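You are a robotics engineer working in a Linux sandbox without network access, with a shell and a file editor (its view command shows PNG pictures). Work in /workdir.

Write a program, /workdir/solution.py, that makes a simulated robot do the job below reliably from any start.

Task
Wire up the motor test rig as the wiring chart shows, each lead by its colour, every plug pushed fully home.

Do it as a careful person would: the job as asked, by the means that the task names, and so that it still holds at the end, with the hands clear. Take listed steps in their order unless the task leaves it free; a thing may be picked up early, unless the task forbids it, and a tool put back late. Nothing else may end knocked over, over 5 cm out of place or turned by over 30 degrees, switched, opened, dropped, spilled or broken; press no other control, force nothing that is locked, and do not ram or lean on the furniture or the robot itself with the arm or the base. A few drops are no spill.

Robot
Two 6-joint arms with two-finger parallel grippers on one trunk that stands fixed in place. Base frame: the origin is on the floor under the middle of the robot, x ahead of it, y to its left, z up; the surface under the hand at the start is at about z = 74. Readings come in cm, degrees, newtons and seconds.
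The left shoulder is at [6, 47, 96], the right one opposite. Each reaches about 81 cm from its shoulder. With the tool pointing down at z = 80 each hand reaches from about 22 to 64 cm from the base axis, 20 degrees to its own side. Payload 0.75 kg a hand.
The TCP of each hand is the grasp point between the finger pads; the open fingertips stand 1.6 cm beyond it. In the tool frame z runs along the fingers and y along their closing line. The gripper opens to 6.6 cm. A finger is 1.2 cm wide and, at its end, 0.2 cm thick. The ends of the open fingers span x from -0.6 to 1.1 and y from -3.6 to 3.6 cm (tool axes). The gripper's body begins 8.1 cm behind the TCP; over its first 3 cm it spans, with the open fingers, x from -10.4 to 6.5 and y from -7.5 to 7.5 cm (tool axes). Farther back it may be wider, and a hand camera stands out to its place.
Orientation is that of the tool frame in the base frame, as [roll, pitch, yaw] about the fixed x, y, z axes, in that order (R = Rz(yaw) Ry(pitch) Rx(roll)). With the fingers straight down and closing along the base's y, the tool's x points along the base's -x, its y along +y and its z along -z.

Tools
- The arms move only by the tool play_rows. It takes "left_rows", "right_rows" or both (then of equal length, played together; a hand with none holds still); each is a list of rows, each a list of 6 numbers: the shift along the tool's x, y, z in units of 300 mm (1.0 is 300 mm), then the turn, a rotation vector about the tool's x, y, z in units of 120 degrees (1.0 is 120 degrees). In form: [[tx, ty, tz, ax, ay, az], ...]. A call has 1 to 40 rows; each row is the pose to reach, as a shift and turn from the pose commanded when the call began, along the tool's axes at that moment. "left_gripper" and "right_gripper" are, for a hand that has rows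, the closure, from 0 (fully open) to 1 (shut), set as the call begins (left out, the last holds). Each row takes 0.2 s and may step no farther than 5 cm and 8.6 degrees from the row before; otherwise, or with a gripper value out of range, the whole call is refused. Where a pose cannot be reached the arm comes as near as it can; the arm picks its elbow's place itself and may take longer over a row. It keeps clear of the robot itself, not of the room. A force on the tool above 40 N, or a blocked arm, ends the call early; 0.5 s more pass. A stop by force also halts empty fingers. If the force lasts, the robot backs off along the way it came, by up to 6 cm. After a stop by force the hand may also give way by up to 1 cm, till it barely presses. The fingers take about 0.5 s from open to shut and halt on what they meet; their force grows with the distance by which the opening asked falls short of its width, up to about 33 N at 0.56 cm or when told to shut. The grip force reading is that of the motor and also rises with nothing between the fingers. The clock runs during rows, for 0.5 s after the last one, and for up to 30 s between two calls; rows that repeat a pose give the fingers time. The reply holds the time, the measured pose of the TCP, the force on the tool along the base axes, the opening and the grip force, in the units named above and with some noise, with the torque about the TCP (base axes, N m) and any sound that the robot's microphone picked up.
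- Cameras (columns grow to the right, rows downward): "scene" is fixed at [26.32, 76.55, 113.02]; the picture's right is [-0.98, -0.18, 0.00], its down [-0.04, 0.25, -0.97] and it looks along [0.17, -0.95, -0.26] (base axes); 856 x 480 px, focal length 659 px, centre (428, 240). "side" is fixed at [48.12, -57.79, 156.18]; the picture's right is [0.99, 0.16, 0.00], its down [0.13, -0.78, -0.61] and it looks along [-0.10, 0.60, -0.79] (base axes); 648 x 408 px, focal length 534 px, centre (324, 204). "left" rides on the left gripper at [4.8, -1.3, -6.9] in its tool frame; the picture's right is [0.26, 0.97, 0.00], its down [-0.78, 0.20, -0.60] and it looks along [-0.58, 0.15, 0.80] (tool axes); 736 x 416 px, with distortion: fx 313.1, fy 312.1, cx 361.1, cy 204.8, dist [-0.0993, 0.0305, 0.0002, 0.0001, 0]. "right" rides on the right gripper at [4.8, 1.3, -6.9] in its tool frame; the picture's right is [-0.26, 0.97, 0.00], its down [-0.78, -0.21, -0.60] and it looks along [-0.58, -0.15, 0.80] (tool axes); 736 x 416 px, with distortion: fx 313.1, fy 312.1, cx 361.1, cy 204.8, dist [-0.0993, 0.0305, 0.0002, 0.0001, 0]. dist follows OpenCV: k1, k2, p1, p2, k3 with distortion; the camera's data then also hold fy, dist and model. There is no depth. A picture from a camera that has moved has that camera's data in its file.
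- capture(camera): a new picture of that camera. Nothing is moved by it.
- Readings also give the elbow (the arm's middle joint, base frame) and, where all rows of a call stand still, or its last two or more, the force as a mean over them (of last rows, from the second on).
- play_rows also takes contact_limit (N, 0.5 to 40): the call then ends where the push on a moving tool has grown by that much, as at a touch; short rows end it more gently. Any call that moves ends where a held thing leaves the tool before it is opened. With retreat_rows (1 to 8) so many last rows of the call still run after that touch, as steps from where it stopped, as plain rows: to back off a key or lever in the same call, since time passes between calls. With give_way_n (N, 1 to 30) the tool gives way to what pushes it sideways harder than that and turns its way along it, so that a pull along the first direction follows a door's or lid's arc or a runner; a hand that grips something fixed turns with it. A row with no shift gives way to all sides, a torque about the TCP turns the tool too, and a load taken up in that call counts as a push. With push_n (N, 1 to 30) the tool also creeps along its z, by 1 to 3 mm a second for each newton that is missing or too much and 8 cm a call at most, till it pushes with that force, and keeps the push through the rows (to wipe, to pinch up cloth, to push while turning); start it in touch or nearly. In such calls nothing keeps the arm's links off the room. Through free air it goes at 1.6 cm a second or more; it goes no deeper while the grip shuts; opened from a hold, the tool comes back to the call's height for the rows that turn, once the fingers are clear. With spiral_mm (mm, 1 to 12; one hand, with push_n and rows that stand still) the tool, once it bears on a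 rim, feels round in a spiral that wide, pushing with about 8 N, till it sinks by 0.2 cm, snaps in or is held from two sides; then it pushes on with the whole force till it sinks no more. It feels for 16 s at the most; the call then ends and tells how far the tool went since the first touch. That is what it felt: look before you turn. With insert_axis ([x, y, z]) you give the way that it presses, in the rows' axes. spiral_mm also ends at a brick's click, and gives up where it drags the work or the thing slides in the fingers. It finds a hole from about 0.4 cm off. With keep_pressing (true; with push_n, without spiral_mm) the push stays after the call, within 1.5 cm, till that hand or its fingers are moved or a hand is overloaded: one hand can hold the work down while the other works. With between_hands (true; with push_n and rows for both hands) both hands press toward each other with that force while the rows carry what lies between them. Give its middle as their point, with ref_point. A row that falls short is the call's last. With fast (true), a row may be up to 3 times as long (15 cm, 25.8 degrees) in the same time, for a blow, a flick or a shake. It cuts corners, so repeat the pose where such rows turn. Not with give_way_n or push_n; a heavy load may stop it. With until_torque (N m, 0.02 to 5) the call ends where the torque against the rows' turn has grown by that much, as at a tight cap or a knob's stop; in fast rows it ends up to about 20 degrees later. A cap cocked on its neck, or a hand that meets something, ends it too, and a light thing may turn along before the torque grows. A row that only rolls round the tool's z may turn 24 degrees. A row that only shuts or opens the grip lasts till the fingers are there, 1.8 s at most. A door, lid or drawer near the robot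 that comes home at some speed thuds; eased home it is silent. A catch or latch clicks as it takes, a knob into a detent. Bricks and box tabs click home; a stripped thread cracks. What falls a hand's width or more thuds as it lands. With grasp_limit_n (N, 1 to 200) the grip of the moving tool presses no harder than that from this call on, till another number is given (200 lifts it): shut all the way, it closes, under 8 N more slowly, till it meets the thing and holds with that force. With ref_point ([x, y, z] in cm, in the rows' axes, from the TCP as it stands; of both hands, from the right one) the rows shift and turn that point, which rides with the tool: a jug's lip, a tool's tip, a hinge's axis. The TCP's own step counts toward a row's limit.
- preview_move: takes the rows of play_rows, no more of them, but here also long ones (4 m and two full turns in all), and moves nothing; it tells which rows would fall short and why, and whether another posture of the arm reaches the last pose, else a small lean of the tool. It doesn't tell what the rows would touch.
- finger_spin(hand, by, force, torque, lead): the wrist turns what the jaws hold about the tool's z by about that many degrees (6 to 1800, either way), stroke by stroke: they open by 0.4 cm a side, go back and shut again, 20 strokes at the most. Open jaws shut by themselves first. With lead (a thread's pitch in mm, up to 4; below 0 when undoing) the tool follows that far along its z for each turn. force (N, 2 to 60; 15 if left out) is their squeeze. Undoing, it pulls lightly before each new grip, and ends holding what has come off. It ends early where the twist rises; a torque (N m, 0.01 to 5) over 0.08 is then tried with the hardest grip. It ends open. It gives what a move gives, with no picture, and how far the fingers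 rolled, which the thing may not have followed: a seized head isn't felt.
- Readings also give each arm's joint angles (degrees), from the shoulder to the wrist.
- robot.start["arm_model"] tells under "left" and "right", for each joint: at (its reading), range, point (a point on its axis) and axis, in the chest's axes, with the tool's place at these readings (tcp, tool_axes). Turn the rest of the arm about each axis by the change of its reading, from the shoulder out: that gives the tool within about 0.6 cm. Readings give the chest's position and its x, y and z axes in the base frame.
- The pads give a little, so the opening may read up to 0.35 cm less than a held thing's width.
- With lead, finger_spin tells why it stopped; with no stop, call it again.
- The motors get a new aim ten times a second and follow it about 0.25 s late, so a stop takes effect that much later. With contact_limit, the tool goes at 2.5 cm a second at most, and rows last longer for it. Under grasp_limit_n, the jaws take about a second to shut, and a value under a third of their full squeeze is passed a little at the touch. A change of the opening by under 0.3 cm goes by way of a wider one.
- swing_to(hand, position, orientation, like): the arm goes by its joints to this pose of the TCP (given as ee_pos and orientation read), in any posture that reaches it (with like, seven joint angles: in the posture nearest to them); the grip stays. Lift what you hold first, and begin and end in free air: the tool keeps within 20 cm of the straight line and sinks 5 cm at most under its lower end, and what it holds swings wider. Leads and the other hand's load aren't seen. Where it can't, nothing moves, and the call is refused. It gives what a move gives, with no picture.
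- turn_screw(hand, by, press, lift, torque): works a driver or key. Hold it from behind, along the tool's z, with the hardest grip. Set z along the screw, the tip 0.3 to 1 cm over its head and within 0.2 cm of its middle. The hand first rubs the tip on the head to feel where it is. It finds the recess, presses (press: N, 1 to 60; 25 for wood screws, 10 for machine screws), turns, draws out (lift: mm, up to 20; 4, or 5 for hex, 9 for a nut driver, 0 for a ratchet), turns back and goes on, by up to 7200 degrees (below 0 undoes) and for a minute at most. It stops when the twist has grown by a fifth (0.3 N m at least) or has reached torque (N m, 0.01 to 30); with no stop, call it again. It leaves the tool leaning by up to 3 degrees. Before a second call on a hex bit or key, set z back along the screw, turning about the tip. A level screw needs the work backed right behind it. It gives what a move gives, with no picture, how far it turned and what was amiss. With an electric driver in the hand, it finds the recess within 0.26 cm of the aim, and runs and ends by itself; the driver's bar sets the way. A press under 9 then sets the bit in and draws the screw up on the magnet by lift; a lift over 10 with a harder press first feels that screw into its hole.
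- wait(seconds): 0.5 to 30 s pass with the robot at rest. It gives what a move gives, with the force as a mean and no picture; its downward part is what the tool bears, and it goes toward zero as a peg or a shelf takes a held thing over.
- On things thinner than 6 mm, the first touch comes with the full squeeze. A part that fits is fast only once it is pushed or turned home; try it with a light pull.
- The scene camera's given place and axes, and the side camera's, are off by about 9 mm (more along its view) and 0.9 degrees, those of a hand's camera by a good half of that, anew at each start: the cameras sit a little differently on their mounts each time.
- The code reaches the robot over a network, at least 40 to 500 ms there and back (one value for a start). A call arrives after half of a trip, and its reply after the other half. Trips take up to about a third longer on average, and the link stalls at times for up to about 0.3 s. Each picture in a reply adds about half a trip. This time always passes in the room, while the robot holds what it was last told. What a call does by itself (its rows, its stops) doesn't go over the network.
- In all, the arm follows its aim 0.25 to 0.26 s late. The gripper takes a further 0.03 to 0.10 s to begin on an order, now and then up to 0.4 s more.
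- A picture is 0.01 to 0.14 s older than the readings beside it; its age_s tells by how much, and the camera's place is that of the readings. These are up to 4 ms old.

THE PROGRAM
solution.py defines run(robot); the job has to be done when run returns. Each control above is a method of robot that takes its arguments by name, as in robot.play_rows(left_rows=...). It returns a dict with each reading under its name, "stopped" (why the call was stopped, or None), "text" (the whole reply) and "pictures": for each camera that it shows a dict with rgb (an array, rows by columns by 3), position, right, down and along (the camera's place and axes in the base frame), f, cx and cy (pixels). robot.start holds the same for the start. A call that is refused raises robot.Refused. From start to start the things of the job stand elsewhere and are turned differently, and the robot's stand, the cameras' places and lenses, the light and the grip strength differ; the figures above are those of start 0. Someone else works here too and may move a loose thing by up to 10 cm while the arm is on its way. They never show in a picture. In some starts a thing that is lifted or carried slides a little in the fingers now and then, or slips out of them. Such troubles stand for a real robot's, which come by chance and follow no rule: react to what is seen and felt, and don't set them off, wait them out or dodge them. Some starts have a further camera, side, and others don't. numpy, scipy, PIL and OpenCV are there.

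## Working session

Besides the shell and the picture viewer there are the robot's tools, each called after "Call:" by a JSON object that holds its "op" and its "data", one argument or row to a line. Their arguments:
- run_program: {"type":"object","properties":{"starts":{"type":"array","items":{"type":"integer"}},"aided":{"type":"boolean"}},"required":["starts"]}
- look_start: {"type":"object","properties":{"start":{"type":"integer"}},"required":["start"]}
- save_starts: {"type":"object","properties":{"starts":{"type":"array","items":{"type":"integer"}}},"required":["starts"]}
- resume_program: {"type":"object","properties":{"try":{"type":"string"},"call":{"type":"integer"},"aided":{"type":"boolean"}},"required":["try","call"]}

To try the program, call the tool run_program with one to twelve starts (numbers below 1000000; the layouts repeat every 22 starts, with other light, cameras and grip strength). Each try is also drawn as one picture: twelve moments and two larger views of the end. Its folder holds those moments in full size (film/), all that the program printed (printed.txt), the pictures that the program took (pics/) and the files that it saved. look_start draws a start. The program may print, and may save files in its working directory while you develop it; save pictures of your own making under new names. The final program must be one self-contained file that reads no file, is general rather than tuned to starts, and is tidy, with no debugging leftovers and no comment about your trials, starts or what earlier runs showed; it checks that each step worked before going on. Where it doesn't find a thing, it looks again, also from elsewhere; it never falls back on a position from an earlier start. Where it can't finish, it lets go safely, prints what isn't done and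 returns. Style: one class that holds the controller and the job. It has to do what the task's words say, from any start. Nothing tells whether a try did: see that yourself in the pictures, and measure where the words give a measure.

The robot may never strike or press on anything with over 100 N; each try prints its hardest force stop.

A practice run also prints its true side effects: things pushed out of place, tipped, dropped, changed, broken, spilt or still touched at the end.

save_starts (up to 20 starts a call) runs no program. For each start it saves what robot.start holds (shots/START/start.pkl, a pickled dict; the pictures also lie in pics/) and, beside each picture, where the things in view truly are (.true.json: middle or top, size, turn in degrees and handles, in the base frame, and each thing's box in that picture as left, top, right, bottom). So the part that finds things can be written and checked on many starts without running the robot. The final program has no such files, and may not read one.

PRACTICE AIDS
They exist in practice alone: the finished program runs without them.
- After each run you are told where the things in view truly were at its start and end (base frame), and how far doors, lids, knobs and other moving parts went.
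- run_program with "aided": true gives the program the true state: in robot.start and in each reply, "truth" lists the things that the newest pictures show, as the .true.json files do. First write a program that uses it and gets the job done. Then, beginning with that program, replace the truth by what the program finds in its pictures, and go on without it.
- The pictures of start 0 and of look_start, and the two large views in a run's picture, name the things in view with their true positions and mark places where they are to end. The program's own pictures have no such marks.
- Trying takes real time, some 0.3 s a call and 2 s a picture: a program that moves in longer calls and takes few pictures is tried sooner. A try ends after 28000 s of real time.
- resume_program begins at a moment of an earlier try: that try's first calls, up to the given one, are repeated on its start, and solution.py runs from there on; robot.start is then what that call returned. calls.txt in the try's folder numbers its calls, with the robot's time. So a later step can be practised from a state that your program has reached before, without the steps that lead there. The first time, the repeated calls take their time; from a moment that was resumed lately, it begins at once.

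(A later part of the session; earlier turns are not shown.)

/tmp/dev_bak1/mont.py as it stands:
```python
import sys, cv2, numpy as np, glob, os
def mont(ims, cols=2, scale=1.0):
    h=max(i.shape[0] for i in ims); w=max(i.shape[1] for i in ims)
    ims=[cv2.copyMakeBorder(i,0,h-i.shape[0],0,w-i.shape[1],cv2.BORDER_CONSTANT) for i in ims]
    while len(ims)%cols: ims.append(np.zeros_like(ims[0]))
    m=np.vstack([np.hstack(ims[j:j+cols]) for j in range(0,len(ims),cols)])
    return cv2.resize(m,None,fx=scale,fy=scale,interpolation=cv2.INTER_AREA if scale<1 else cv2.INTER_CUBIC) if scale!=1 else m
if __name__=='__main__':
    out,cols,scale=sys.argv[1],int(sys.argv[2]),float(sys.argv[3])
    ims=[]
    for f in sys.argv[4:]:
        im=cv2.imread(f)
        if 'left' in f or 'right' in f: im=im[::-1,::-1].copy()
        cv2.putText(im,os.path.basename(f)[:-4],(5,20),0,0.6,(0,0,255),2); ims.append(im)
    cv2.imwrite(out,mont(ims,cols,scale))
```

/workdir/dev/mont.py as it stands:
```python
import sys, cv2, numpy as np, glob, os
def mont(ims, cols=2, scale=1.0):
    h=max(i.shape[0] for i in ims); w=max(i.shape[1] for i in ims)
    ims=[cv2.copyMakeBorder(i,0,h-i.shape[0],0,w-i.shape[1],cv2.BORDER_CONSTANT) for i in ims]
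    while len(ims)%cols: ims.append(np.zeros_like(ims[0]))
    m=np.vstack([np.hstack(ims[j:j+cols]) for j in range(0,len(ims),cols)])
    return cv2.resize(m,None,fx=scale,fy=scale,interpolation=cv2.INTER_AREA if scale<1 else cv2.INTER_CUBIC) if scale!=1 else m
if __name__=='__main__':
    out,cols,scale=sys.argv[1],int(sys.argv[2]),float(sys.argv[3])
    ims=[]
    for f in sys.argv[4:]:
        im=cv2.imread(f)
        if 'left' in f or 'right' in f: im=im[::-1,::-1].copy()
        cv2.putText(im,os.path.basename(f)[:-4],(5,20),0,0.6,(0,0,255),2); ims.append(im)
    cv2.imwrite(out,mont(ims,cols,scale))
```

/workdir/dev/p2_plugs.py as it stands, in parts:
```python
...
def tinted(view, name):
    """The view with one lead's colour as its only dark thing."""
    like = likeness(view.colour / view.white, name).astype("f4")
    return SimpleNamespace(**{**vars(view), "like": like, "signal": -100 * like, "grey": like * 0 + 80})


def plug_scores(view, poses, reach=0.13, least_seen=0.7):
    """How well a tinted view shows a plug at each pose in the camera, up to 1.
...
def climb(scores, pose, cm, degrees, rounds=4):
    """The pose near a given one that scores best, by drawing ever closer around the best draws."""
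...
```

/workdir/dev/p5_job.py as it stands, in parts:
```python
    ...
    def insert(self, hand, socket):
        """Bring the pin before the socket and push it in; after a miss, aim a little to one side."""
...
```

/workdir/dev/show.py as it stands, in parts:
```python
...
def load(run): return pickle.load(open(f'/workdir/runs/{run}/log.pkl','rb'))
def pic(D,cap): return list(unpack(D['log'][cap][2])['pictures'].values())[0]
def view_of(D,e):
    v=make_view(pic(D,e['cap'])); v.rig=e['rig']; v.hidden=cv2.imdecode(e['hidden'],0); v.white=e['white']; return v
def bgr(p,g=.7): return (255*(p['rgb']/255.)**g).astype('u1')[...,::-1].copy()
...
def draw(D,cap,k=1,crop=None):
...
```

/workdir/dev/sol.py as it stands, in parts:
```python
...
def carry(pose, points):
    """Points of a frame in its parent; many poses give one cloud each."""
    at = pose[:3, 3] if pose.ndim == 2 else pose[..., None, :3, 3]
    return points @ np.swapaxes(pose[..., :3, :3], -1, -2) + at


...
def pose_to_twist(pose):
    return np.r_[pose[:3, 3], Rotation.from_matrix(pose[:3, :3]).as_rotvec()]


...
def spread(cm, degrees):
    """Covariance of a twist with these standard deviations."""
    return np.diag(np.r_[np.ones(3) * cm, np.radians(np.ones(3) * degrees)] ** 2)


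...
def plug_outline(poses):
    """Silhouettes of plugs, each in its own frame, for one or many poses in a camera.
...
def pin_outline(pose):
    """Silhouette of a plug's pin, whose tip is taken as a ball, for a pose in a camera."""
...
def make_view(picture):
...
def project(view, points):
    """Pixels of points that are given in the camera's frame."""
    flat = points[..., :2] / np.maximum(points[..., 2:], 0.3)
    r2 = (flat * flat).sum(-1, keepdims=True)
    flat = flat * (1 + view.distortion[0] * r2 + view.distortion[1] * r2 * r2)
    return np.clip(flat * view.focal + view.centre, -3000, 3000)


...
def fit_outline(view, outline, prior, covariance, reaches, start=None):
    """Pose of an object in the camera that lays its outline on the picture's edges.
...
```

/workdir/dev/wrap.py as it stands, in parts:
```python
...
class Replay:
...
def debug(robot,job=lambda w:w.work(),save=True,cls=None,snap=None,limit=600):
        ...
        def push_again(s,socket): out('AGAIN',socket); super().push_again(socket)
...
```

```bash
cd /workdir; sed -n 1,400p runs/012_start0/debug.txt | grep -n -E "PLAN|PRESS|pin |>>|find_held|find_seated|SETBACK|fingers" | cut -c1-230
```

```text
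1:[24] PLAN voltmeter - right from [ 3.12 -5.64] 94 pitch 39 skew,roll [-15. -15.] spot None
11:[33]  fingers 1.06 33.2
14:[35]    find_held blue s 0.65 moved [0.12 0.01 0.  ] 0.22 e [-0.1  -0.01  0.02] tilt 0.45 [0]
18:[37]    find_held blue s 0.48 moved [-0.01  0.   -0.02] 0.2 e [-0.28  0.2  -0.02] tilt 0.57 [0]
19:[37] SETBACK connect RuntimeError('the plug is not seen to sit well in the fingers')
25:[43]  fingers 2.21 0.0
29:[45] PLAN voltmeter - right from [-0.33 -5.53] 91 pitch 33 skew,roll [  0. -10.] spot None
34:[47] SETBACK connect RuntimeError('the plug is not where it was')
35:[47] PLAN voltmeter - right from [-2.04 -6.38] 86 pitch 33 skew,roll [-0.  0.] spot None
45:[56]  fingers 1.06 32.9
48:[58]    find_held blue s 0.84 moved [ 0.03 -0.    0.07] -1.8 e [0.04 0.19 0.  ] tilt -1.37 [-1]
52:[60]    find_held blue s 0.55 moved [ 0.17 -0.01 -0.28] -12.72 e [ 0.09  0.22 -0.27] tilt -10.76 [0]
53:[61]    pin [-2.97 -0.05  0.22] dF [-13.6   -0.38  -1.18] |F| 11.62 dq [ -1.95   2.5  -13.76 -45.91   5.63  43.09]
54:[62]    pin [-2.13 -0.04 -0.02] dF [-14.9   -1.09  -1.78] |F| 12.63 dq [ 0.19  1.31 -2.08 -1.49  0.15  2.18]
56:[63]    find_held blue s 0.83 moved [ 0.1  -0.03  0.12] 9.47 e [ 0.2   0.18 -0.3 ] tilt 7.82 [10]
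57:[64]    pin [-1.25 -0.04  0.17] dF [ 24.6   -1.74 -10.44] |F| 14.4 dq [  1.06  -1.02   5.52  24.19  -6.1  -21.66]
58:[65]    pin [-0.84  0.04 -0.15] dF [ 2.02 -2.29  2.7 ] |F| 11.91 dq [ 0.03  1.09 -0.71  1.6   0.1  -2.29]
60:[66]    find_held blue s 0.76 moved [-0.01  0.01 -0.01] 1.51 e [ 0.21  0.14 -0.22] tilt 0.89 [2]
61:[67]    pin [-0.33  0.1  -0.06] dF [2.29 1.92 0.1 ] |F| 9.92 dq [ 0.47  0.08 -0.26  2.68 -0.96 -1.3 ]
62:[68]    pin [ 0.03 -0.14 -0.05] dF [-1.52  2.39 -1.9 ] |F| 12.38 dq [-0.32  0.34 -0.91 -1.77  0.02  1.32]
63:[69]    pin [ 0.49  0.07 -0.08] dF [-2.8  -0.62 -1.3 ] |F| 13.98 dq [ 0.32  0.54 -1.11 -1.01 -0.1   1.73]
64:[70]    pin [ 0.87  0.04 -0.15] dF [-3.09 -0.92  1.01] |F| 15.21 dq [ 0.01  0.52 -0.74 -0.04 -0.11 -0.11]
65:[70]  PRESS voltmeter - from [ 0.87  0.04 -0.15] q [  0.2 -52.9 108.6  88.8  24.1 -73.5] slack [-0.18 -0.89  0.27 -0.93 -0.32  0.4 ]
66:[71]    pin [ 1.2   0.03 -0.12] dF [-5.81  0.46 -5.29] |F| 7.87 dq [ 0.66 -0.06 -0.68 -1.77 -1.56  1.91]
67:[72]    pin [ 1.48  0.05 -0.13] dF [-11.01  -0.37  -4.88] |F| 12.05 dq [ 0.72 -0.05 -0.99 -4.19 -1.52  4.09]
68:[73]    pin [ 1.68  0.05 -0.14] dF [-20.3   -0.53  -3.97] |F| 20.69 dq [ 0.52 -0.01 -0.39 -1.29 -1.17  1.25]
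69:[74]    pin [ 1.87  0.06 -0.06] dF [-19.31  -0.03  -3.27] |F| 19.58 dq [ 0.19  0.03 -0.32 -0.57 -0.43  0.29]
70:[75]    pin [ 1.9   0.04 -0.08] dF [-26.22   1.93  -6.26] |F| 27.03 dq [ 0.08 -0.01 -0.35 -2.12 -0.09  2.24]
71:[76]    pin [ 2.1  -0.02  0.04] dF [-23.24   2.85  -9.66] |F| 25.32 dq [ 0.01  0.01 -0.12  0.74 -0.25 -0.47]
72:[77]    pin [ 2.09 -0.03 -0.03] dF [ 9.68  0.86 -5.82] |F| 11.33 dq [ 0.06  0.06 -0.1  -0.64 -0.11  0.63]
73:[78]  fingers 2.23 0.0
76:[80]    find_seated blue voltmeter - depth 1.69 s 1.0 true [array([  5.8 , -28.97,   4.  ])]
77:[80] PLAN motor S- right from [ -3.47 -27.61] -45 pitch 27 skew,roll [-0.  0.] spot None
82:[82] SETBACK connect RuntimeError('the plug is not where it was')
86:[84] PLAN motor S- right from [ -3.85 -31.51] 14 pitch 27 skew,roll [ 5. 15.] spot None
96:[93]  fingers 1.03 33.3
99:[95]    find_held blue s 0.76 moved [ 0.1  -0.    0.03] 0.63 e [-0.16  0.17 -0.12] tilt -0.1 [-1]
103:[97]    find_held blue s 0.87 moved [-0.08  0.01  0.02] -1.31 e [-0.15  0.22 -0.06] tilt -1.67 [-4]
104:[98]    pin [-3.05  0.28  0.39] dF [-9.26 -7.45 -2.68] |F| 13.41 dq [-1.72  1.71 -5.72  7.05  2.67 -9.36]
105:[99]    pin [-2.13  0.04  0.  ] dF [-10.16  -7.86  -0.38] |F| 14.78 dq [-0.84  1.53 -2.01  0.62  0.59 -1.17]
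107:[100]    find_held blue s 0.94 moved [-0.01  0.    0.04] -1.67 e [-0.17  0.22 -0.05] tilt -1.62 [-2]
108:[101]    pin [-1.36 -0.07  0.02] dF [-1.1   0.29 -0.7 ] |F| 15.32 dq [-1.31  0.98 -2.46  4.23  1.05 -5.56]
109:[102]    pin [-0.91  0.01  0.04] dF [ 0.3  0.2 -0.6] |F| 14.28 dq [-0.23  0.53 -1.    0.24  0.19  0.01]
111:[103]    find_held blue s 0.93 moved [ 0.   -0.   -0.01] 0.24 e [-0.22  0.18 -0.08] tilt -0.02 [-1]
112:[104]    pin [-0.52 -0.03 -0.04] dF [-0.2 -0.   0.6] |F| 14.58 dq [-0.27  0.65 -1.24  0.68  0.81 -1.18]
113:[105]    pin [0.05 0.03 0.04] dF [-1.1   0.39 -0.5 ] |F| 14.84 dq [-0.31  0.65 -1.4   0.42  0.55 -0.84]
114:[106]    pin [ 0.59  0.02 -0.01] dF [-3.    1.18  1.41] |F| 16.49 dq [-0.59  0.45 -0.7   0.58 -0.57 -1.52]
115:[107]    pin [ 0.96  0.04 -0.01] dF [-3.6  -0.52  0.91] |F| 17.67 dq [-0.13  0.58 -1.09  0.12  0.64 -0.36]
116:[107]  PRESS motor S- from [ 0.96  0.04 -0.01] q [ 34.3 -44.8  83.2 -30.3  34.8  54.1] slack [-0.04 -0.64 -0.04 -0.15 -0.13 -0.23]
117:[108]    pin [1.34 0.02 0.03] dF [-8.2  -0.45 -1.48] |F| 8.35 dq [-0.75 -0.01 -0.18  1.51 -1.08 -1.61]
118:[109]    >> None snap
119:[109]    pin [1.76 0.   0.02] dF [-15.79  -2.79  -3.97] |F| 16.52 dq [-0.84  0.05 -0.1   1.68 -1.43 -1.62]
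120:[110]    pin [1.76 0.03 0.03] dF [-3.49 -3.32 -4.59] |F| 6.66 dq [ 0.03  0.01 -0.03 -0.01  0.04 -0.15]
121:[111]  fingers 2.23 0.0
124:[113]    find_seated blue motor S- depth 1.72 s 1.0 true [array([  5.8 , -14.57,   4.  ])]
125:[113] PLAN voltmeter + right from [-3.75 -5.62] 92 pitch 27 skew,roll [-0.  0.] spot None
135:[121]  fingers 1.03 33.1
138:[123]    find_held green s 0.92 moved [-0.04 -0.01 -0.04] -0.18 e [-0.13  0.25 -0.05] tilt -0.22 [0]
142:[125]    find_held green s 0.88 moved [-0.04 -0.    0.03] -0.2 e [-0.13  0.2  -0.1 ] tilt 0.17 [0]
143:[126]    pin [-3.15  0.05  0.02] dF [-11.96  -6.77  -0.98] |F| 11.66 dq [-0.99  2.58 -4.97  3.28  1.   -4.65]
144:[127]    pin [-2.03  0.15  0.01] dF [-14.06  -7.98  -2.47] |F| 13.61 dq [-0.63  1.27 -2.25  0.82  0.24 -1.72]
146:[128]    find_held green s 0.89 moved [ 0.  0. -0.] -0.1 e [-0.24  0.19 -0.13] tilt -0.18 [0]
147:[129]    pin [-1.35 -0.02 -0.09] dF [1.   0.11 0.3 ] |F| 12.73 dq [-0.67  0.79 -1.42  1.09  0.21 -1.87]
148:[130]    pin [-0.86 -0.01  0.09] dF [ 0.51 -1.1   1.4 ] |F| 13.95 dq [-0.36  0.31 -1.15  1.27  0.39 -1.63]
150:[131]    find_held green s 0.88 moved [-0.01  0.    0.  ] 0.26 e [-0.17  0.17 -0.11] tilt 0.28 [0]
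151:[132]    pin [-0.35 -0.05  0.01] dF [-0.11  1.5  -0.9 ] |F| 13.19 dq [-0.31  0.66 -0.96 -0.01  0.06 -0.33]
152:[133]    pin [ 0.02 -0.01 -0.07] dF [-0.  -0.2 -0.7] |F| 13.87 dq [-0.22  0.53 -0.82  0.45  0.06 -0.77]
153:[134]    pin [ 0.6  -0.01 -0.04] dF [-0.8  0.7  0.8] |F| 14.57 dq [-0.51  0.56 -1.19  1.07 -0.03 -1.49]
154:[135]    pin [ 0.98 -0.01 -0.05] dF [-3.3   1.08  1.11] |F| 16.74 dq [-0.08  0.56 -1.02  0.31  0.56 -0.31]
155:[135]  PRESS voltmeter + from [ 0.98 -0.01 -0.05] q [ 26.  -50.2  95.3 -41.6  28.4  56.4] slack [ 0.14 -0.78  0.42 -0.79 -0.37  0.73]
156:[136]    pin [ 1.42 -0.02 -0.02] dF [ 0.07  3.4  -3.5 ] |F| 4.88 dq [-0.98 -0.06  0.06  1.26 -2.12 -1.17]
157:[137]    pin [ 1.62 -0.02 -0.09] dF [-15.39  -2.19  -0.37] |F| 15.55 dq [-1.23 -0.17 -0.04  4.35 -1.86 -4.13]
158:[138]    pin [ 1.75 -0.05 -0.12] dF [-19.8   -0.61  -0.46] |F| 19.81 dq [-0.67 -0.06  0.03  2.25 -1.03 -2.04]
159:[139]    pin [ 1.77 -0.06 -0.11] dF [-26.29  -2.95  -3.15] |F| 26.64 dq [-0.07 -0.03 -0.01  0.3  -0.07 -0.17]
160:[140]    pin [ 1.8  -0.05 -0.08] dF [-27.49  -3.36  -3.65] |F| 27.93 dq [-0.01 -0.   -0.07  0.07  0.05 -0.26]
161:[141]    pin [ 1.89 -0.07  0.  ] dF [-27.49  -3.16  -2.45] |F| 27.78 dq [-0.07 -0.04 -0.04 -0.14 -0.13  0.15]
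162:[142]    pin [ 1.9  -0.02 -0.01] dF [ 4.78  2.83 -1.01] |F| 5.65 dq [ 0.    0.03 -0.02  0.13 -0.08 -0.29]
163:[143]  fingers 2.13 0.1
166:[145]    find_seated green voltmeter + depth 1.55 s 1.0 true [array([  5.7 , -23.77,   4.  ])]
167:[145] SETBACK connect SystemError('limit')
```

```bash
cd /workdir; ls runs/013_start0 runs/013_start0/*/ | head -40; cat runs/013_start0/printed.txt | cut -c1-400 | head -40
```

```text
runs/013_start0:
calls.txt
debug.txt
film
film.png
log.pkl
printed.txt
solution.py
states.pkl

runs/013_start0/film/:
00_49s.png
01_55s.png
02_66s.png
03_73s.png
04_78s.png
05_85s.png
06_101s.png
07_106s.png
08_113s.png
09_120s.png
10_135s.png
11_141s.png
calls 81 clock 141.2 real 11
```

```bash
cd /workdir; cat > solution.py <<'E'
import sys; sys.path.insert(0,'/workdir/dev')
import wrap
from wrap import *
def job(w):
    w.plugged['voltmeter -']=1.69
    w.push_again('voltmeter -')
def run(robot):
    wrap.debug(robot,job,snap='012_start0:80')
E
python3 - <<'E'
import pickle
G,S=pickle.load(open('/workdir/runs/012_start0/states.pkl','rb'))
print(sorted(S))
E
```

```text
[24, 26, 27, 29, 30, 31, 32, 33, 35, 37, 39, 40, 41, 42, 43, 45, 47, 49, 50, 52, 53, 54, 55, 56, 58, 60, 61, 63, 64, 66, 67, 68, 69, 70, 71, 72, 73, 74, 75, 76, 77, 78, 80, 82, 84, 86, 87, 89, 90, 91, 92, 93, 95, 97, 98, 100, 101, 103, 104, 105, 106, 107, 108, 109, 110, 111, 113, 115, 116, 118, 119, 120, 121, 123, 125, 126, 128, 129, 131, 132, 133, 134, 135, 136, 137, 138, 139, 140, 141, 142, 143, 145]
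```

Call:
{"op": "resume_program", "data": {
  "try": "012_start0",
  "call": 80,
  "aided": true
}}

```text
start 0: the program ran to its end; ended at 161 s after 14 calls; force stops 0; side effects: none; picture: runs/014_start0/film.png
truly, at the start (base frame, cm): red test lead middle [35.6, 10.3, 75.7]; red plug middle [33.8, -3.1, 76.0], turned 180.0 degrees; red plug middle [37.4, -3.1, 76.0], turned 1.0 degrees; yellow test lead middle [35.7, -27.1, 75.7]; yellow plug middle [33.8, -13.7, 76.0], turned 0.0 degrees; yellow plug middle [37.5, -13.7, 76.0], turned 180.0 degrees; black test lead middle [42.6, 13.4, 75.6]; black plug middle [40.8, -3.1, 76.0], turned 0.0 degrees; black plug middle [44.4, -3.0, 76.0], turned 0.0 degrees; green test lead middle [42.7, -27.0, 75.7]; green plug middle [40.8, -13.7, 76.0], turned 177.0 degrees; green plug middle [44.4, -13.7, 76.0], turned 180.0 degrees; blue test lead middle [49.7, -27.0, 75.7]; blue plug middle [47.8, -13.6, 76.0], turned 180.0 degrees; blue plug middle [51.4, -13.6, 76.0], turned 179.0 degrees; motor test rig middle [48.1, -8.3, 81.0], turned -90.0 degrees
truly, at the end (base frame, cm): red test lead middle [35.6, 10.3, 75.7]; red plug middle [33.9, -3.2, 76.0], turned 179.0 degrees; red plug middle [37.5, -3.1, 76.0], turned 178.0 degrees; yellow test lead middle [35.8, -27.2, 75.7]; yellow plug middle [34.0, -13.8, 76.0], turned 0.0 degrees; yellow plug middle [37.6, -13.8, 76.0], turned 1.0 degrees; black test lead middle [42.6, 13.3, 75.6]; black plug middle [40.9, -3.1, 76.0], turned 178.0 degrees; black plug middle [44.5, -3.1, 76.0], turned 178.0 degrees; green test lead middle [42.9, -27.0, 75.7]; green plug middle [41.0, -13.7, 76.0], turned 0.0 degrees; green plug middle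 [44.1, -13.5, 76.0], turned 7.0 degrees; blue test lead middle [43.4, -40.2, 78.1]; blue plug middle [54.1, -37.5, 79.4], turned -85.0 degrees; blue plug middle [43.9, -40.4, 76.0], turned -87.0 degrees; motor test rig middle [48.3, -8.4, 81.0], turned -90.0 degrees
calls 94 clock 160.6 real 38
```

```bash
cd /workdir; cut -c1-230 runs/014_start0/debug.txt; python3 - <<'E'
import sys; sys.path.insert(0,'dev')
from show import *
D=load('014_start0')
for l in D['log']:
    if l and l[0]!='capture': last=l
print(last[2]['text'])
print([ (t['name'],t) for t in D['log'][-1][2].get('truth',[]) if 'blue' in t['name']])
E
```

```text
[80] AGAIN voltmeter -
[81]  travel right [  1.46 -28.36   8.89] err [ 0.42 -0.17  1.81] q [ 20. -66. 115. -83.  14.  95.]
[82]  look right 97 at [  1.8  -28.43  10.73] res [-0.11 -0.04  0.08] [ 0.1  -0.1  -0.02]
[83]  glide [  2.53 -28.48   7.57] err [ 0.13  0.12 -0.17]
[84]  glide [  3.41 -28.57   6.49] err [0.   0.05 0.02]
[85]  look right 73 at [  3.41 -28.56   6.51] res [-0.11 -0.01  0.07] [ 0.08 -0.11 -0.09]
[86]  glide [  4.1  -28.65   5.64] err [ 0.01 -0.11  0.08]
[87]  glide [  4.6  -28.7    5.02] err [-0.05  0.   -0.02]
[88]  fingers 1.02 32.5
[88]  PRESS voltmeter - from [ 1.73 -0.   -0.03] q [ 17.9 -53.7 108.8 -98.2  13.5 109.1] slack [ 0.05 -0.46  0.    0.02  0.42 -0.38]
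[89]    pin [1.88 0.03 0.02] dF [-10.71   0.24  -2.48] |F| 10.99 dq [-0.34  0.01 -0.2  -0.59 -0.75  1.06]
[90]    >> None snap
[90]    pin [1.97 0.02 0.03] dF [-12.21   0.63  -2.08] |F| 12.4 dq [-0.21  0.02 -0.12 -0.23 -0.34 -0.12]
[91]    pin [1.98 0.04 0.02] dF [ 6.18  2.14 -3.21] |F| 7.29 dq [-0.07 -0.01 -0.06  0.41 -0.2  -0.63]
[92]  fingers 2.24 0.0
[93]  glide [  1.82 -28.4    8.99] err [-0.17 -0.11 -0.06]
[94]  look right 113 at [  1.64 -28.5    8.97] res [-0.07 -0.    0.08] [ 0.05 -0.05 -0.09]
[94]    find_seated blue voltmeter - depth 1.73 s 0.95 true [array([  6.  , -28.97,   4.  ])]
[94] rig [-0.42 -0.6  -0.09 -0.02 -0.09 -0.32] [array([ 0.77, -0.12,  0.13, -3.91, -0.48, -0.97]), array([-0.41,  0.39,  0.06, -0.22,  1.73,  0.97])]
clock: 160.6
left_ee_pos: [27.54, 36.12, 105.34]
left_orientation: [179.4, 45.3, 133.4]
left_wrist_force: [-0.3, -0.2, -0.7]
left_torque: [0.0, 0.02, 0.02]
left_grip_width: 6.6
left_gripper_force: 0.1
left_joint angles: [3.5, -48.0, 0.0, 140.1, 34.9, 56.5, -54.2]
left_elbow: [-12.34, 48.02, 120.44]
right_ee_pos: [49.24, -36.7, 84.51]
right_orientation: [-175.9, 39.0, -176.1]
right_wrist_force: [11.9, 2.4, -8.1]
right_torque: [0.23, 0.0, 0.27]
right_grip_width: 2.24
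right_gripper_force: 0.1
right_joint angles: [19.6, 15.4, 0.0, 125.7, -82.2, 14.0, 94.4]
right_elbow: [18.83, -42.55, 123.18]
right joints allow a turn about the tool's z of: [80.0, -270.0]
chest position: [0.01, -0.01, 96.01]
chest axes: [[1.0, 0.0, 0.0], [0.0, 1.0, 0.0], [0.0, 0.0, 1.0]]
[('blue test lead', {'name': 'blue test lead', 'centre': [43.4, -40.2, 78.1], 'corners': [[36.1, -41.8, 77.6], [36.0, -42.1, 78.4], [48.3, -41.9, 76.1], [51.5, -37.5, 79.5]], 'top_z': 81.3}), ('blue plug', {'name': 'blue plug', 'centre': [54.1, -37.5, 79.4], 'size': [1.2, 1.2, 5.2], 'yaw': -85.0, 'tilt': 89, 'foot_top_z': [78.7, 80.2]}), ('blue plug', {'name': 'blue plug', 'centre': [43.9, -40.4, 76.0], 'size': [1.2, 1.2, 5.2], 'yaw': -87.0, 'tilt': 90, 'foot_top_z': [75.2, 76.8]})]
```

```bash
cd /workdir; python3 - <<'E'
import sys; sys.path.insert(0,'dev')
from show import *
for run in ('012_start0','014_start0'):
  D=load(run)
  for i,l in enumerate(D['log']):
    if l and l[0]=='capture' and i>60:
        T=l[2].get('truth',[])
        print(i+1,[(t['centre'],t['yaw'],t.get('tilt')) for t in T if 'rig' in t['name']],[(t['centre'],t['tilt']) for t in T if t['name'] in('blue plug','green plug') and t['centre'][0]>52 and t['centre'][2]>78])
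print([t for t in T if 'rig' in t['name']])
D=load('012_start0'); a=draw(D,79,4,(290,90,450,230)); b=cv2.resize(bgr(pic(D,79)),None,fx=4,fy=4,interpolation=2)[::-1,::-1][360:920,1160:1800]
D=load('014_start0'); c=draw(D,93,4,(290,90,450,230)); d=cv2.resize(bgr(pic(D,93)),None,fx=4,fy=4,interpolation=2)[::-1,::-1][360:920,1160:1800]
cv2.imwrite('v/a.jpg',mont([a,b.copy(),c,d.copy()],2))
E
```

```text
63 [([48.1, -8.3, 81.0], -90.0, 0)] []
66 [([48.1, -8.3, 81.0], -90.0, 0)] []
80 [([48.2, -8.4, 81.0], -90.0, 0)] [([53.9, -37.5, 79.4], 89)]
82 [([48.2, -8.4, 81.0], -90.0, 0)] [([53.9, -37.5, 79.4], 89)]
84 [([48.2, -8.4, 81.0], -90.0, 0)] [([53.9, -37.5, 79.4], 89)]
86 [([48.2, -8.4, 81.0], -90.0, 0)] [([53.9, -37.5, 79.4], 89)]
89 [([48.2, -8.4, 81.0], -90.0, 0)] [([53.9, -37.5, 79.4], 89)]
95 [([48.2, -8.4, 81.0], -90.0, 0)] [([53.9, -37.5, 79.4], 89)]
97 [([48.2, -8.4, 81.0], -90.0, 0)] [([53.9, -37.5, 79.4], 90)]
100 [([48.2, -8.4, 81.0], -90.0, 0)] [([53.9, -37.5, 79.4], 90)]
103 [([48.2, -8.4, 81.0], -90.0, 0)] [([53.9, -37.5, 79.4], 90)]
113 [([48.2, -8.4, 81.0], -90.0, 0)] [([53.9, -37.5, 79.4], 90), ([53.9, -23.1, 79.4], 90)]
115 [([48.2, -8.4, 81.0], -90.0, 0)] [([53.9, -37.5, 79.4], 90), ([53.9, -23.1, 79.4], 90)]
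118 [([48.2, -8.4, 81.0], -90.0, 0)] [([53.9, -37.5, 79.4], 90), ([53.9, -23.1, 79.4], 90)]
123 [([48.2, -8.4, 81.0], -90.0, 0)] [([53.9, -37.5, 79.4], 90), ([53.9, -23.1, 79.4], 90)]
125 [([48.2, -8.4, 81.0], -90.0, 0)] [([53.9, -37.4, 79.4], 90), ([53.9, -23.1, 79.4], 90)]
128 [([48.2, -8.4, 81.0], -90.0, 0)] [([53.9, -37.4, 79.4], 90), ([53.9, -23.1, 79.4], 90)]
131 [([48.2, -8.4, 81.0], -90.0, 0)] [([53.9, -37.4, 79.4], 90), ([53.9, -23.1, 79.4], 90)]
145 [([48.2, -8.4, 81.0], -90.0, 0)] [([53.8, -32.3, 79.4], 91), ([53.9, -37.4, 79.4], 90), ([53.9, -23.1, 79.4], 90)]
82 [([48.3, -8.4, 81.0], -90.0, 0)] [([53.8, -37.5, 79.4], 90)]
85 [([48.3, -8.4, 81.0], -90.0, 0)] [([53.8, -37.5, 79.4], 90)]
94 [([48.3, -8.4, 81.0], -90.0, 0)] [([54.1, -37.5, 79.4], 89)]
[{'name': 'motor test rig', 'centre': [48.3, -8.4, 81.0], 'size': [76.0, 33.0, 14.0], 'yaw': -90.0, 'tilt': 0, 'foot_top_z': [74.0, 88.0]}]
```

View /workdir/v/a.jpg

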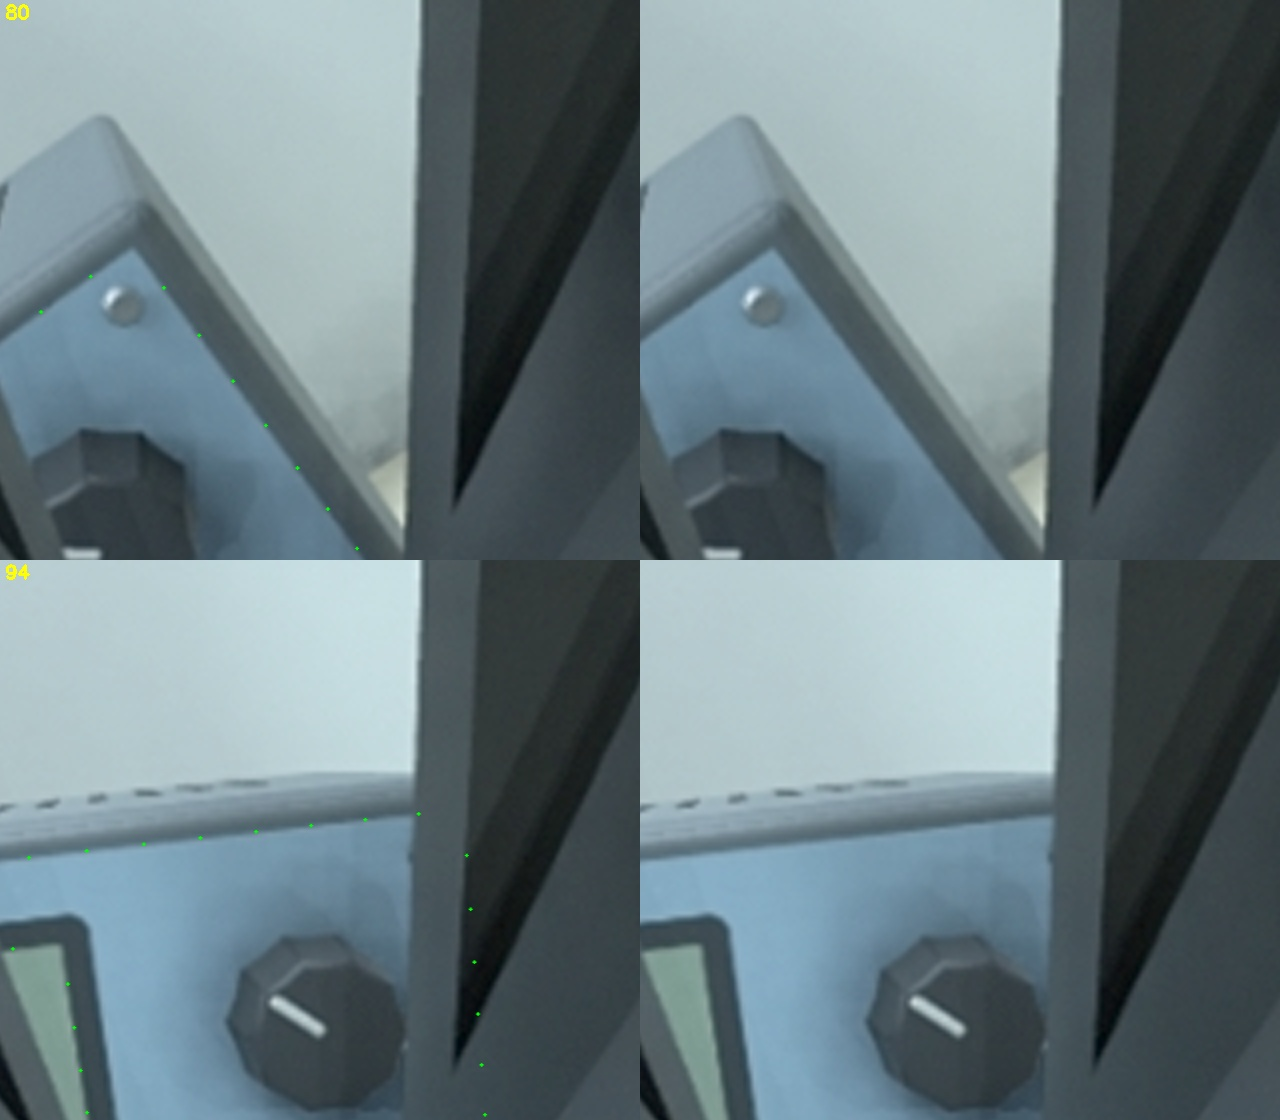

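```bash
cd /workdir; cat >> dev/show.py <<'E'
def around(D,cap,point,k=5,half=(64,50),over=True):
    """Zoom on a rig-frame point."""
    p=pic(D,cap); v=make_view(p); rig=[e['rig'] for e in D['P'] if e['cap']==cap and e['rig'] is not None][0]
    c=project(v,carry(rig,np.array(point,float))); c=v.size-1-c
    x=int(np.clip(c[0],half[0],v.size[0]-half[0])); y=int(np.clip(c[1],half[1],v.size[1]-half[1]))
    if over: return draw(D,cap,k,(x-half[0],y-half[1],x+half[0],y+half[1]))
    return cv2.resize(bgr(p)[::-1,::-1][y-half[1]:y+half[1],x-half[0]:x+half[0]],None,fx=k,fy=k,interpolation=2)
E
python3 - <<'E'
import sys; sys.path.insert(0,'dev')
from show import *
ims=[]
for run,cap in (('012_start0',79),('014_start0',84),('014_start0',93)):
    D=load(run); ims+=[around(D,cap,(5.5,-28.8,3.9),4),around(D,cap,(5.5,-28.8,3.9),4,over=False)]
cv2.imwrite('v/a.jpg',mont(ims,2))
E
```

```text
(no output)
```

View /workdir/v/a.jpg

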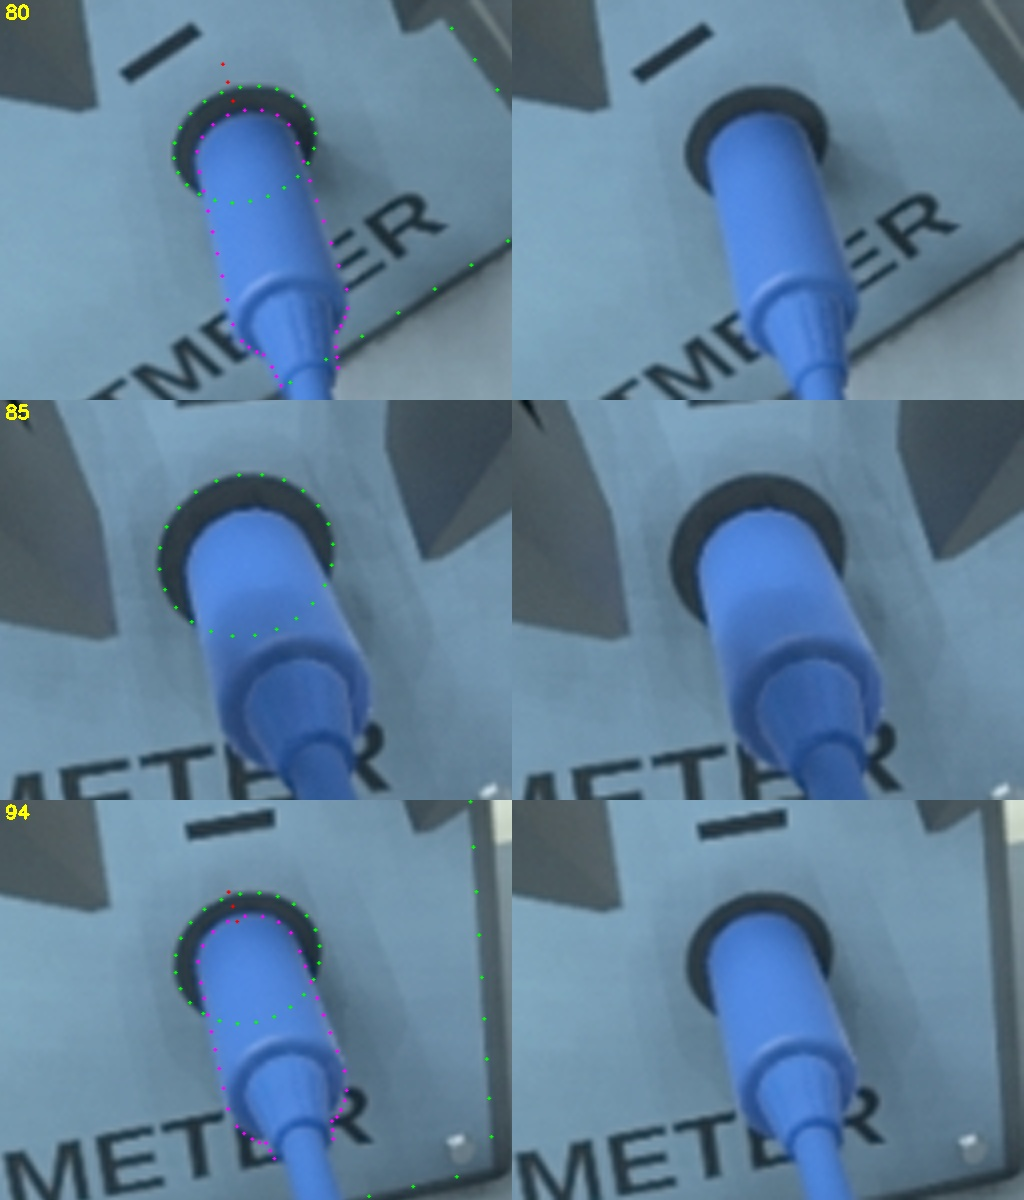

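```bash
cd /workdir; cat > dev/h1.py <<'E'
import sys; sys.path.insert(0,'/workdir/dev')
from show import *
def both(view,name,expected):
    tint=tinted(view,name)
    edges=SimpleNamespace(**{**vars(view),"signal":view.colour,"ceiling":0.5})
    outline=lambda pose: np.vstack([plug_outline(pose),pin_outline(pose)])
    fit=lambda start,cm,deg: fit_outline(edges,outline,start,spread((cm,0.04,cm),(0.01,deg,0.5)),(4,3,3,2,2))
    near=fit(expected,.13,2); pose=expected
    for cm, degrees, reach in (((0.45, 0, 0.25), 10, 0.15), ((0.2, 0.02, 0.1), 4, 0.06)):
        pose = climb(lambda poses: plug_scores(tint, poses, reach, 0.35), pose, cm, (0, degrees, 0))
    far=fit(pose,.3,6)
    return [(f,plug_scores(tint,f.pose[None],.13,.35)[0]) for f in (near,far)]
for run in sys.argv[1:]:
    D=load(run)
    for e in D['P']:
        if e['fn']!='find_held': continue
        v=view_of(D,e); c,ex=e['args']; s=f"{run} {e['cap']+1} {c}"
        for f,sc in both(v,c,ex):
            d=pose_to_twist(inv(ex)@f.pose); s+=f" | m{f.matched} sh{f.share:.2f} s{sc:.2f} d{d[0]:.2f},{d[2]:.2f},{np.degrees(d[4]):.1f}"
        print(s)
E
python3 dev/h1.py 012_start0 011_start0 010_start0 2>&1 | tail -40; python3 dev/show.py 012_start0 z 35 37 58 60 63 66
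```

```text
012_start0 60 blue | m28 sh0.76 s0.62 d0.00,0.00,0.3 | m15 sh0.39 s0.55 d0.17,-0.28,-12.7
012_start0 63 blue | m12 sh0.32 s0.63 d0.00,-0.02,-0.3 | m25 sh0.68 s0.83 d0.10,0.12,9.5
012_start0 66 blue | m25 sh0.68 s0.85 d0.01,-0.00,-0.3 | m23 sh0.61 s0.96 d0.19,-0.11,-3.9
012_start0 95 blue | m29 sh0.76 s0.76 d0.10,0.03,0.6 | m29 sh0.76 s0.77 d0.16,-0.02,0.2
012_start0 97 blue | m26 sh0.68 s0.87 d-0.08,0.03,-1.2 | m22 sh0.58 s1.00 d0.20,-0.17,-7.8
012_start0 100 blue | m31 sh0.82 s0.94 d-0.01,0.03,-1.6 | m33 sh0.87 s0.95 d0.05,-0.02,-2.7
012_start0 103 blue | m35 sh0.92 s0.93 d0.00,-0.01,0.2 | m31 sh0.82 s0.96 d0.11,-0.10,-1.7
012_start0 123 green | m34 sh0.92 s0.92 d-0.04,-0.04,-0.2 | m35 sh0.95 s0.93 d-0.01,-0.07,-0.4
012_start0 125 green | m31 sh0.84 s0.88 d-0.04,0.03,-0.3 | m24 sh0.65 s0.92 d0.13,-0.11,-2.2
012_start0 128 green | m30 sh0.81 s0.88 d-0.01,0.01,0.2 | m27 sh0.73 s0.92 d0.12,-0.09,-1.7
012_start0 131 green | m33 sh0.89 s0.88 d-0.01,0.01,0.3 | m33 sh0.89 s0.89 d0.04,-0.03,-0.1
010_start0 55 black | m19 sh0.86 s1.00 d0.02,-0.02,0.6 | m19 sh0.86 s1.00 d0.01,-0.01,0.7
010_start0 57 black | m20 sh0.91 s1.00 d0.06,-0.04,0.2 | m20 sh0.91 s1.00 d0.08,-0.05,-0.0
010_start0 60 black | m20 sh0.95 s1.00 d0.09,-0.05,0.6 | m20 sh0.95 s1.00 d0.12,-0.06,0.4
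010_start0 63 black | m19 sh0.90 s0.84 d0.08,-0.05,0.3 | m19 sh0.90 s0.86 d0.10,-0.06,0.2
010_start0 85 black | m29 sh0.91 s1.00 d0.03,0.05,-0.7 | m29 sh0.88 s1.00 d0.05,0.02,-1.0
010_start0 163 yellow | m29 sh0.81 s0.87 d-0.01,0.15,-1.3 | m28 sh0.78 s0.93 d0.15,0.04,-3.8
010_start0 165 yellow | m30 sh0.83 s0.83 d0.01,-0.05,2.1 | m26 sh0.72 s0.88 d0.18,-0.19,-0.2
010_start0 168 yellow | m20 sh0.56 s1.00 d0.02,0.02,-0.7 | m21 sh0.58 s1.00 d0.22,-0.16,-2.4
010_start0 171 yellow | m22 sh0.61 s0.96 d0.05,-0.00,0.2 | m28 sh0.78 s0.81 d0.21,-0.19,1.8
010_start0 178 yellow | m21 sh0.58 s0.95 d0.05,-0.02,0.9 | m25 sh0.69 s0.86 d0.26,-0.24,0.9
010_start0 180 yellow | m31 sh0.86 s0.78 d0.07,-0.08,2.8 | m25 sh0.69 s0.87 d0.38,-0.31,-1.1
010_start0 183 yellow | m21 sh0.58 s0.89 d0.08,-0.04,0.8 | m28 sh0.78 s0.87 d0.45,-0.36,-1.8
010_start0 186 yellow | m22 sh0.61 s0.99 d0.03,0.02,-0.3 | m22 sh0.61 s0.96 d0.40,-0.30,-3.0
010_start0 193 yellow | m20 sh0.56 s0.88 d0.06,-0.04,1.4 | m26 sh0.72 s0.86 d0.34,-0.28,-0.5
010_start0 195 yellow | m17 sh0.47 s0.95 d0.03,-0.00,0.3 | m24 sh0.67 s0.87 d0.34,-0.29,-0.6
010_start0 198 yellow | m19 sh0.53 s0.94 d0.04,-0.02,0.6 | m28 sh0.78 s0.92 d0.41,-0.34,-2.1
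010_start0 201 yellow | m23 sh0.64 s0.99 d0.04,0.01,-0.4 | m25 sh0.69 s0.87 d0.34,-0.29,-0.5
010_start0 213 yellow | m18 sh0.50 s1.00 d0.02,0.00,-0.2 | m27 sh0.75 s0.89 d0.20,-0.20,0.9
010_start0 215 yellow | m18 sh0.50 s0.99 d0.03,0.00,0.0 | m27 sh0.75 s0.89 d0.26,-0.24,0.2
010_start0 218 yellow | m21 sh0.58 s0.95 d0.05,-0.01,0.2 | m29 sh0.81 s0.86 d0.28,-0.24,0.1
010_start0 221 yellow | m22 sh0.61 s0.90 d0.04,-0.01,1.1 | m27 sh0.75 s0.87 d0.38,-0.31,-1.2
010_start0 228 yellow | m31 sh0.86 s0.80 d0.08,-0.09,2.8 | m31 sh0.86 s0.80 d0.15,-0.14,2.3
010_start0 230 yellow | m28 sh0.78 s0.80 d0.10,-0.10,2.3 | m29 sh0.81 s0.80 d0.25,-0.22,1.3
010_start0 233 yellow | m27 sh0.75 s0.81 d0.10,-0.09,2.0 | m20 sh0.56 s0.99 d0.49,-0.36,-4.7
010_start0 236 yellow | m32 sh0.89 s0.80 d0.11,-0.10,2.2 | m32 sh0.89 s0.81 d0.27,-0.23,1.0
010_start0 243 yellow | m27 sh0.75 s0.86 d0.08,-0.15,1.2 | m27 sh0.75 s0.90 d0.36,-0.39,-2.0
010_start0 245 yellow | m16 sh0.44 s0.94 d0.03,-0.04,0.8 | m27 sh0.75 s0.89 d0.35,-0.32,-0.5
010_start0 248 yellow | m18 sh0.50 s0.96 d0.02,-0.01,0.1 | m32 sh0.89 s0.88 d0.39,-0.34,-1.0
010_start0 251 yellow | m22 sh0.61 s0.98 d0.02,0.00,0.1 | m28 sh0.78 s0.96 d0.39,-0.31,-2.2
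```

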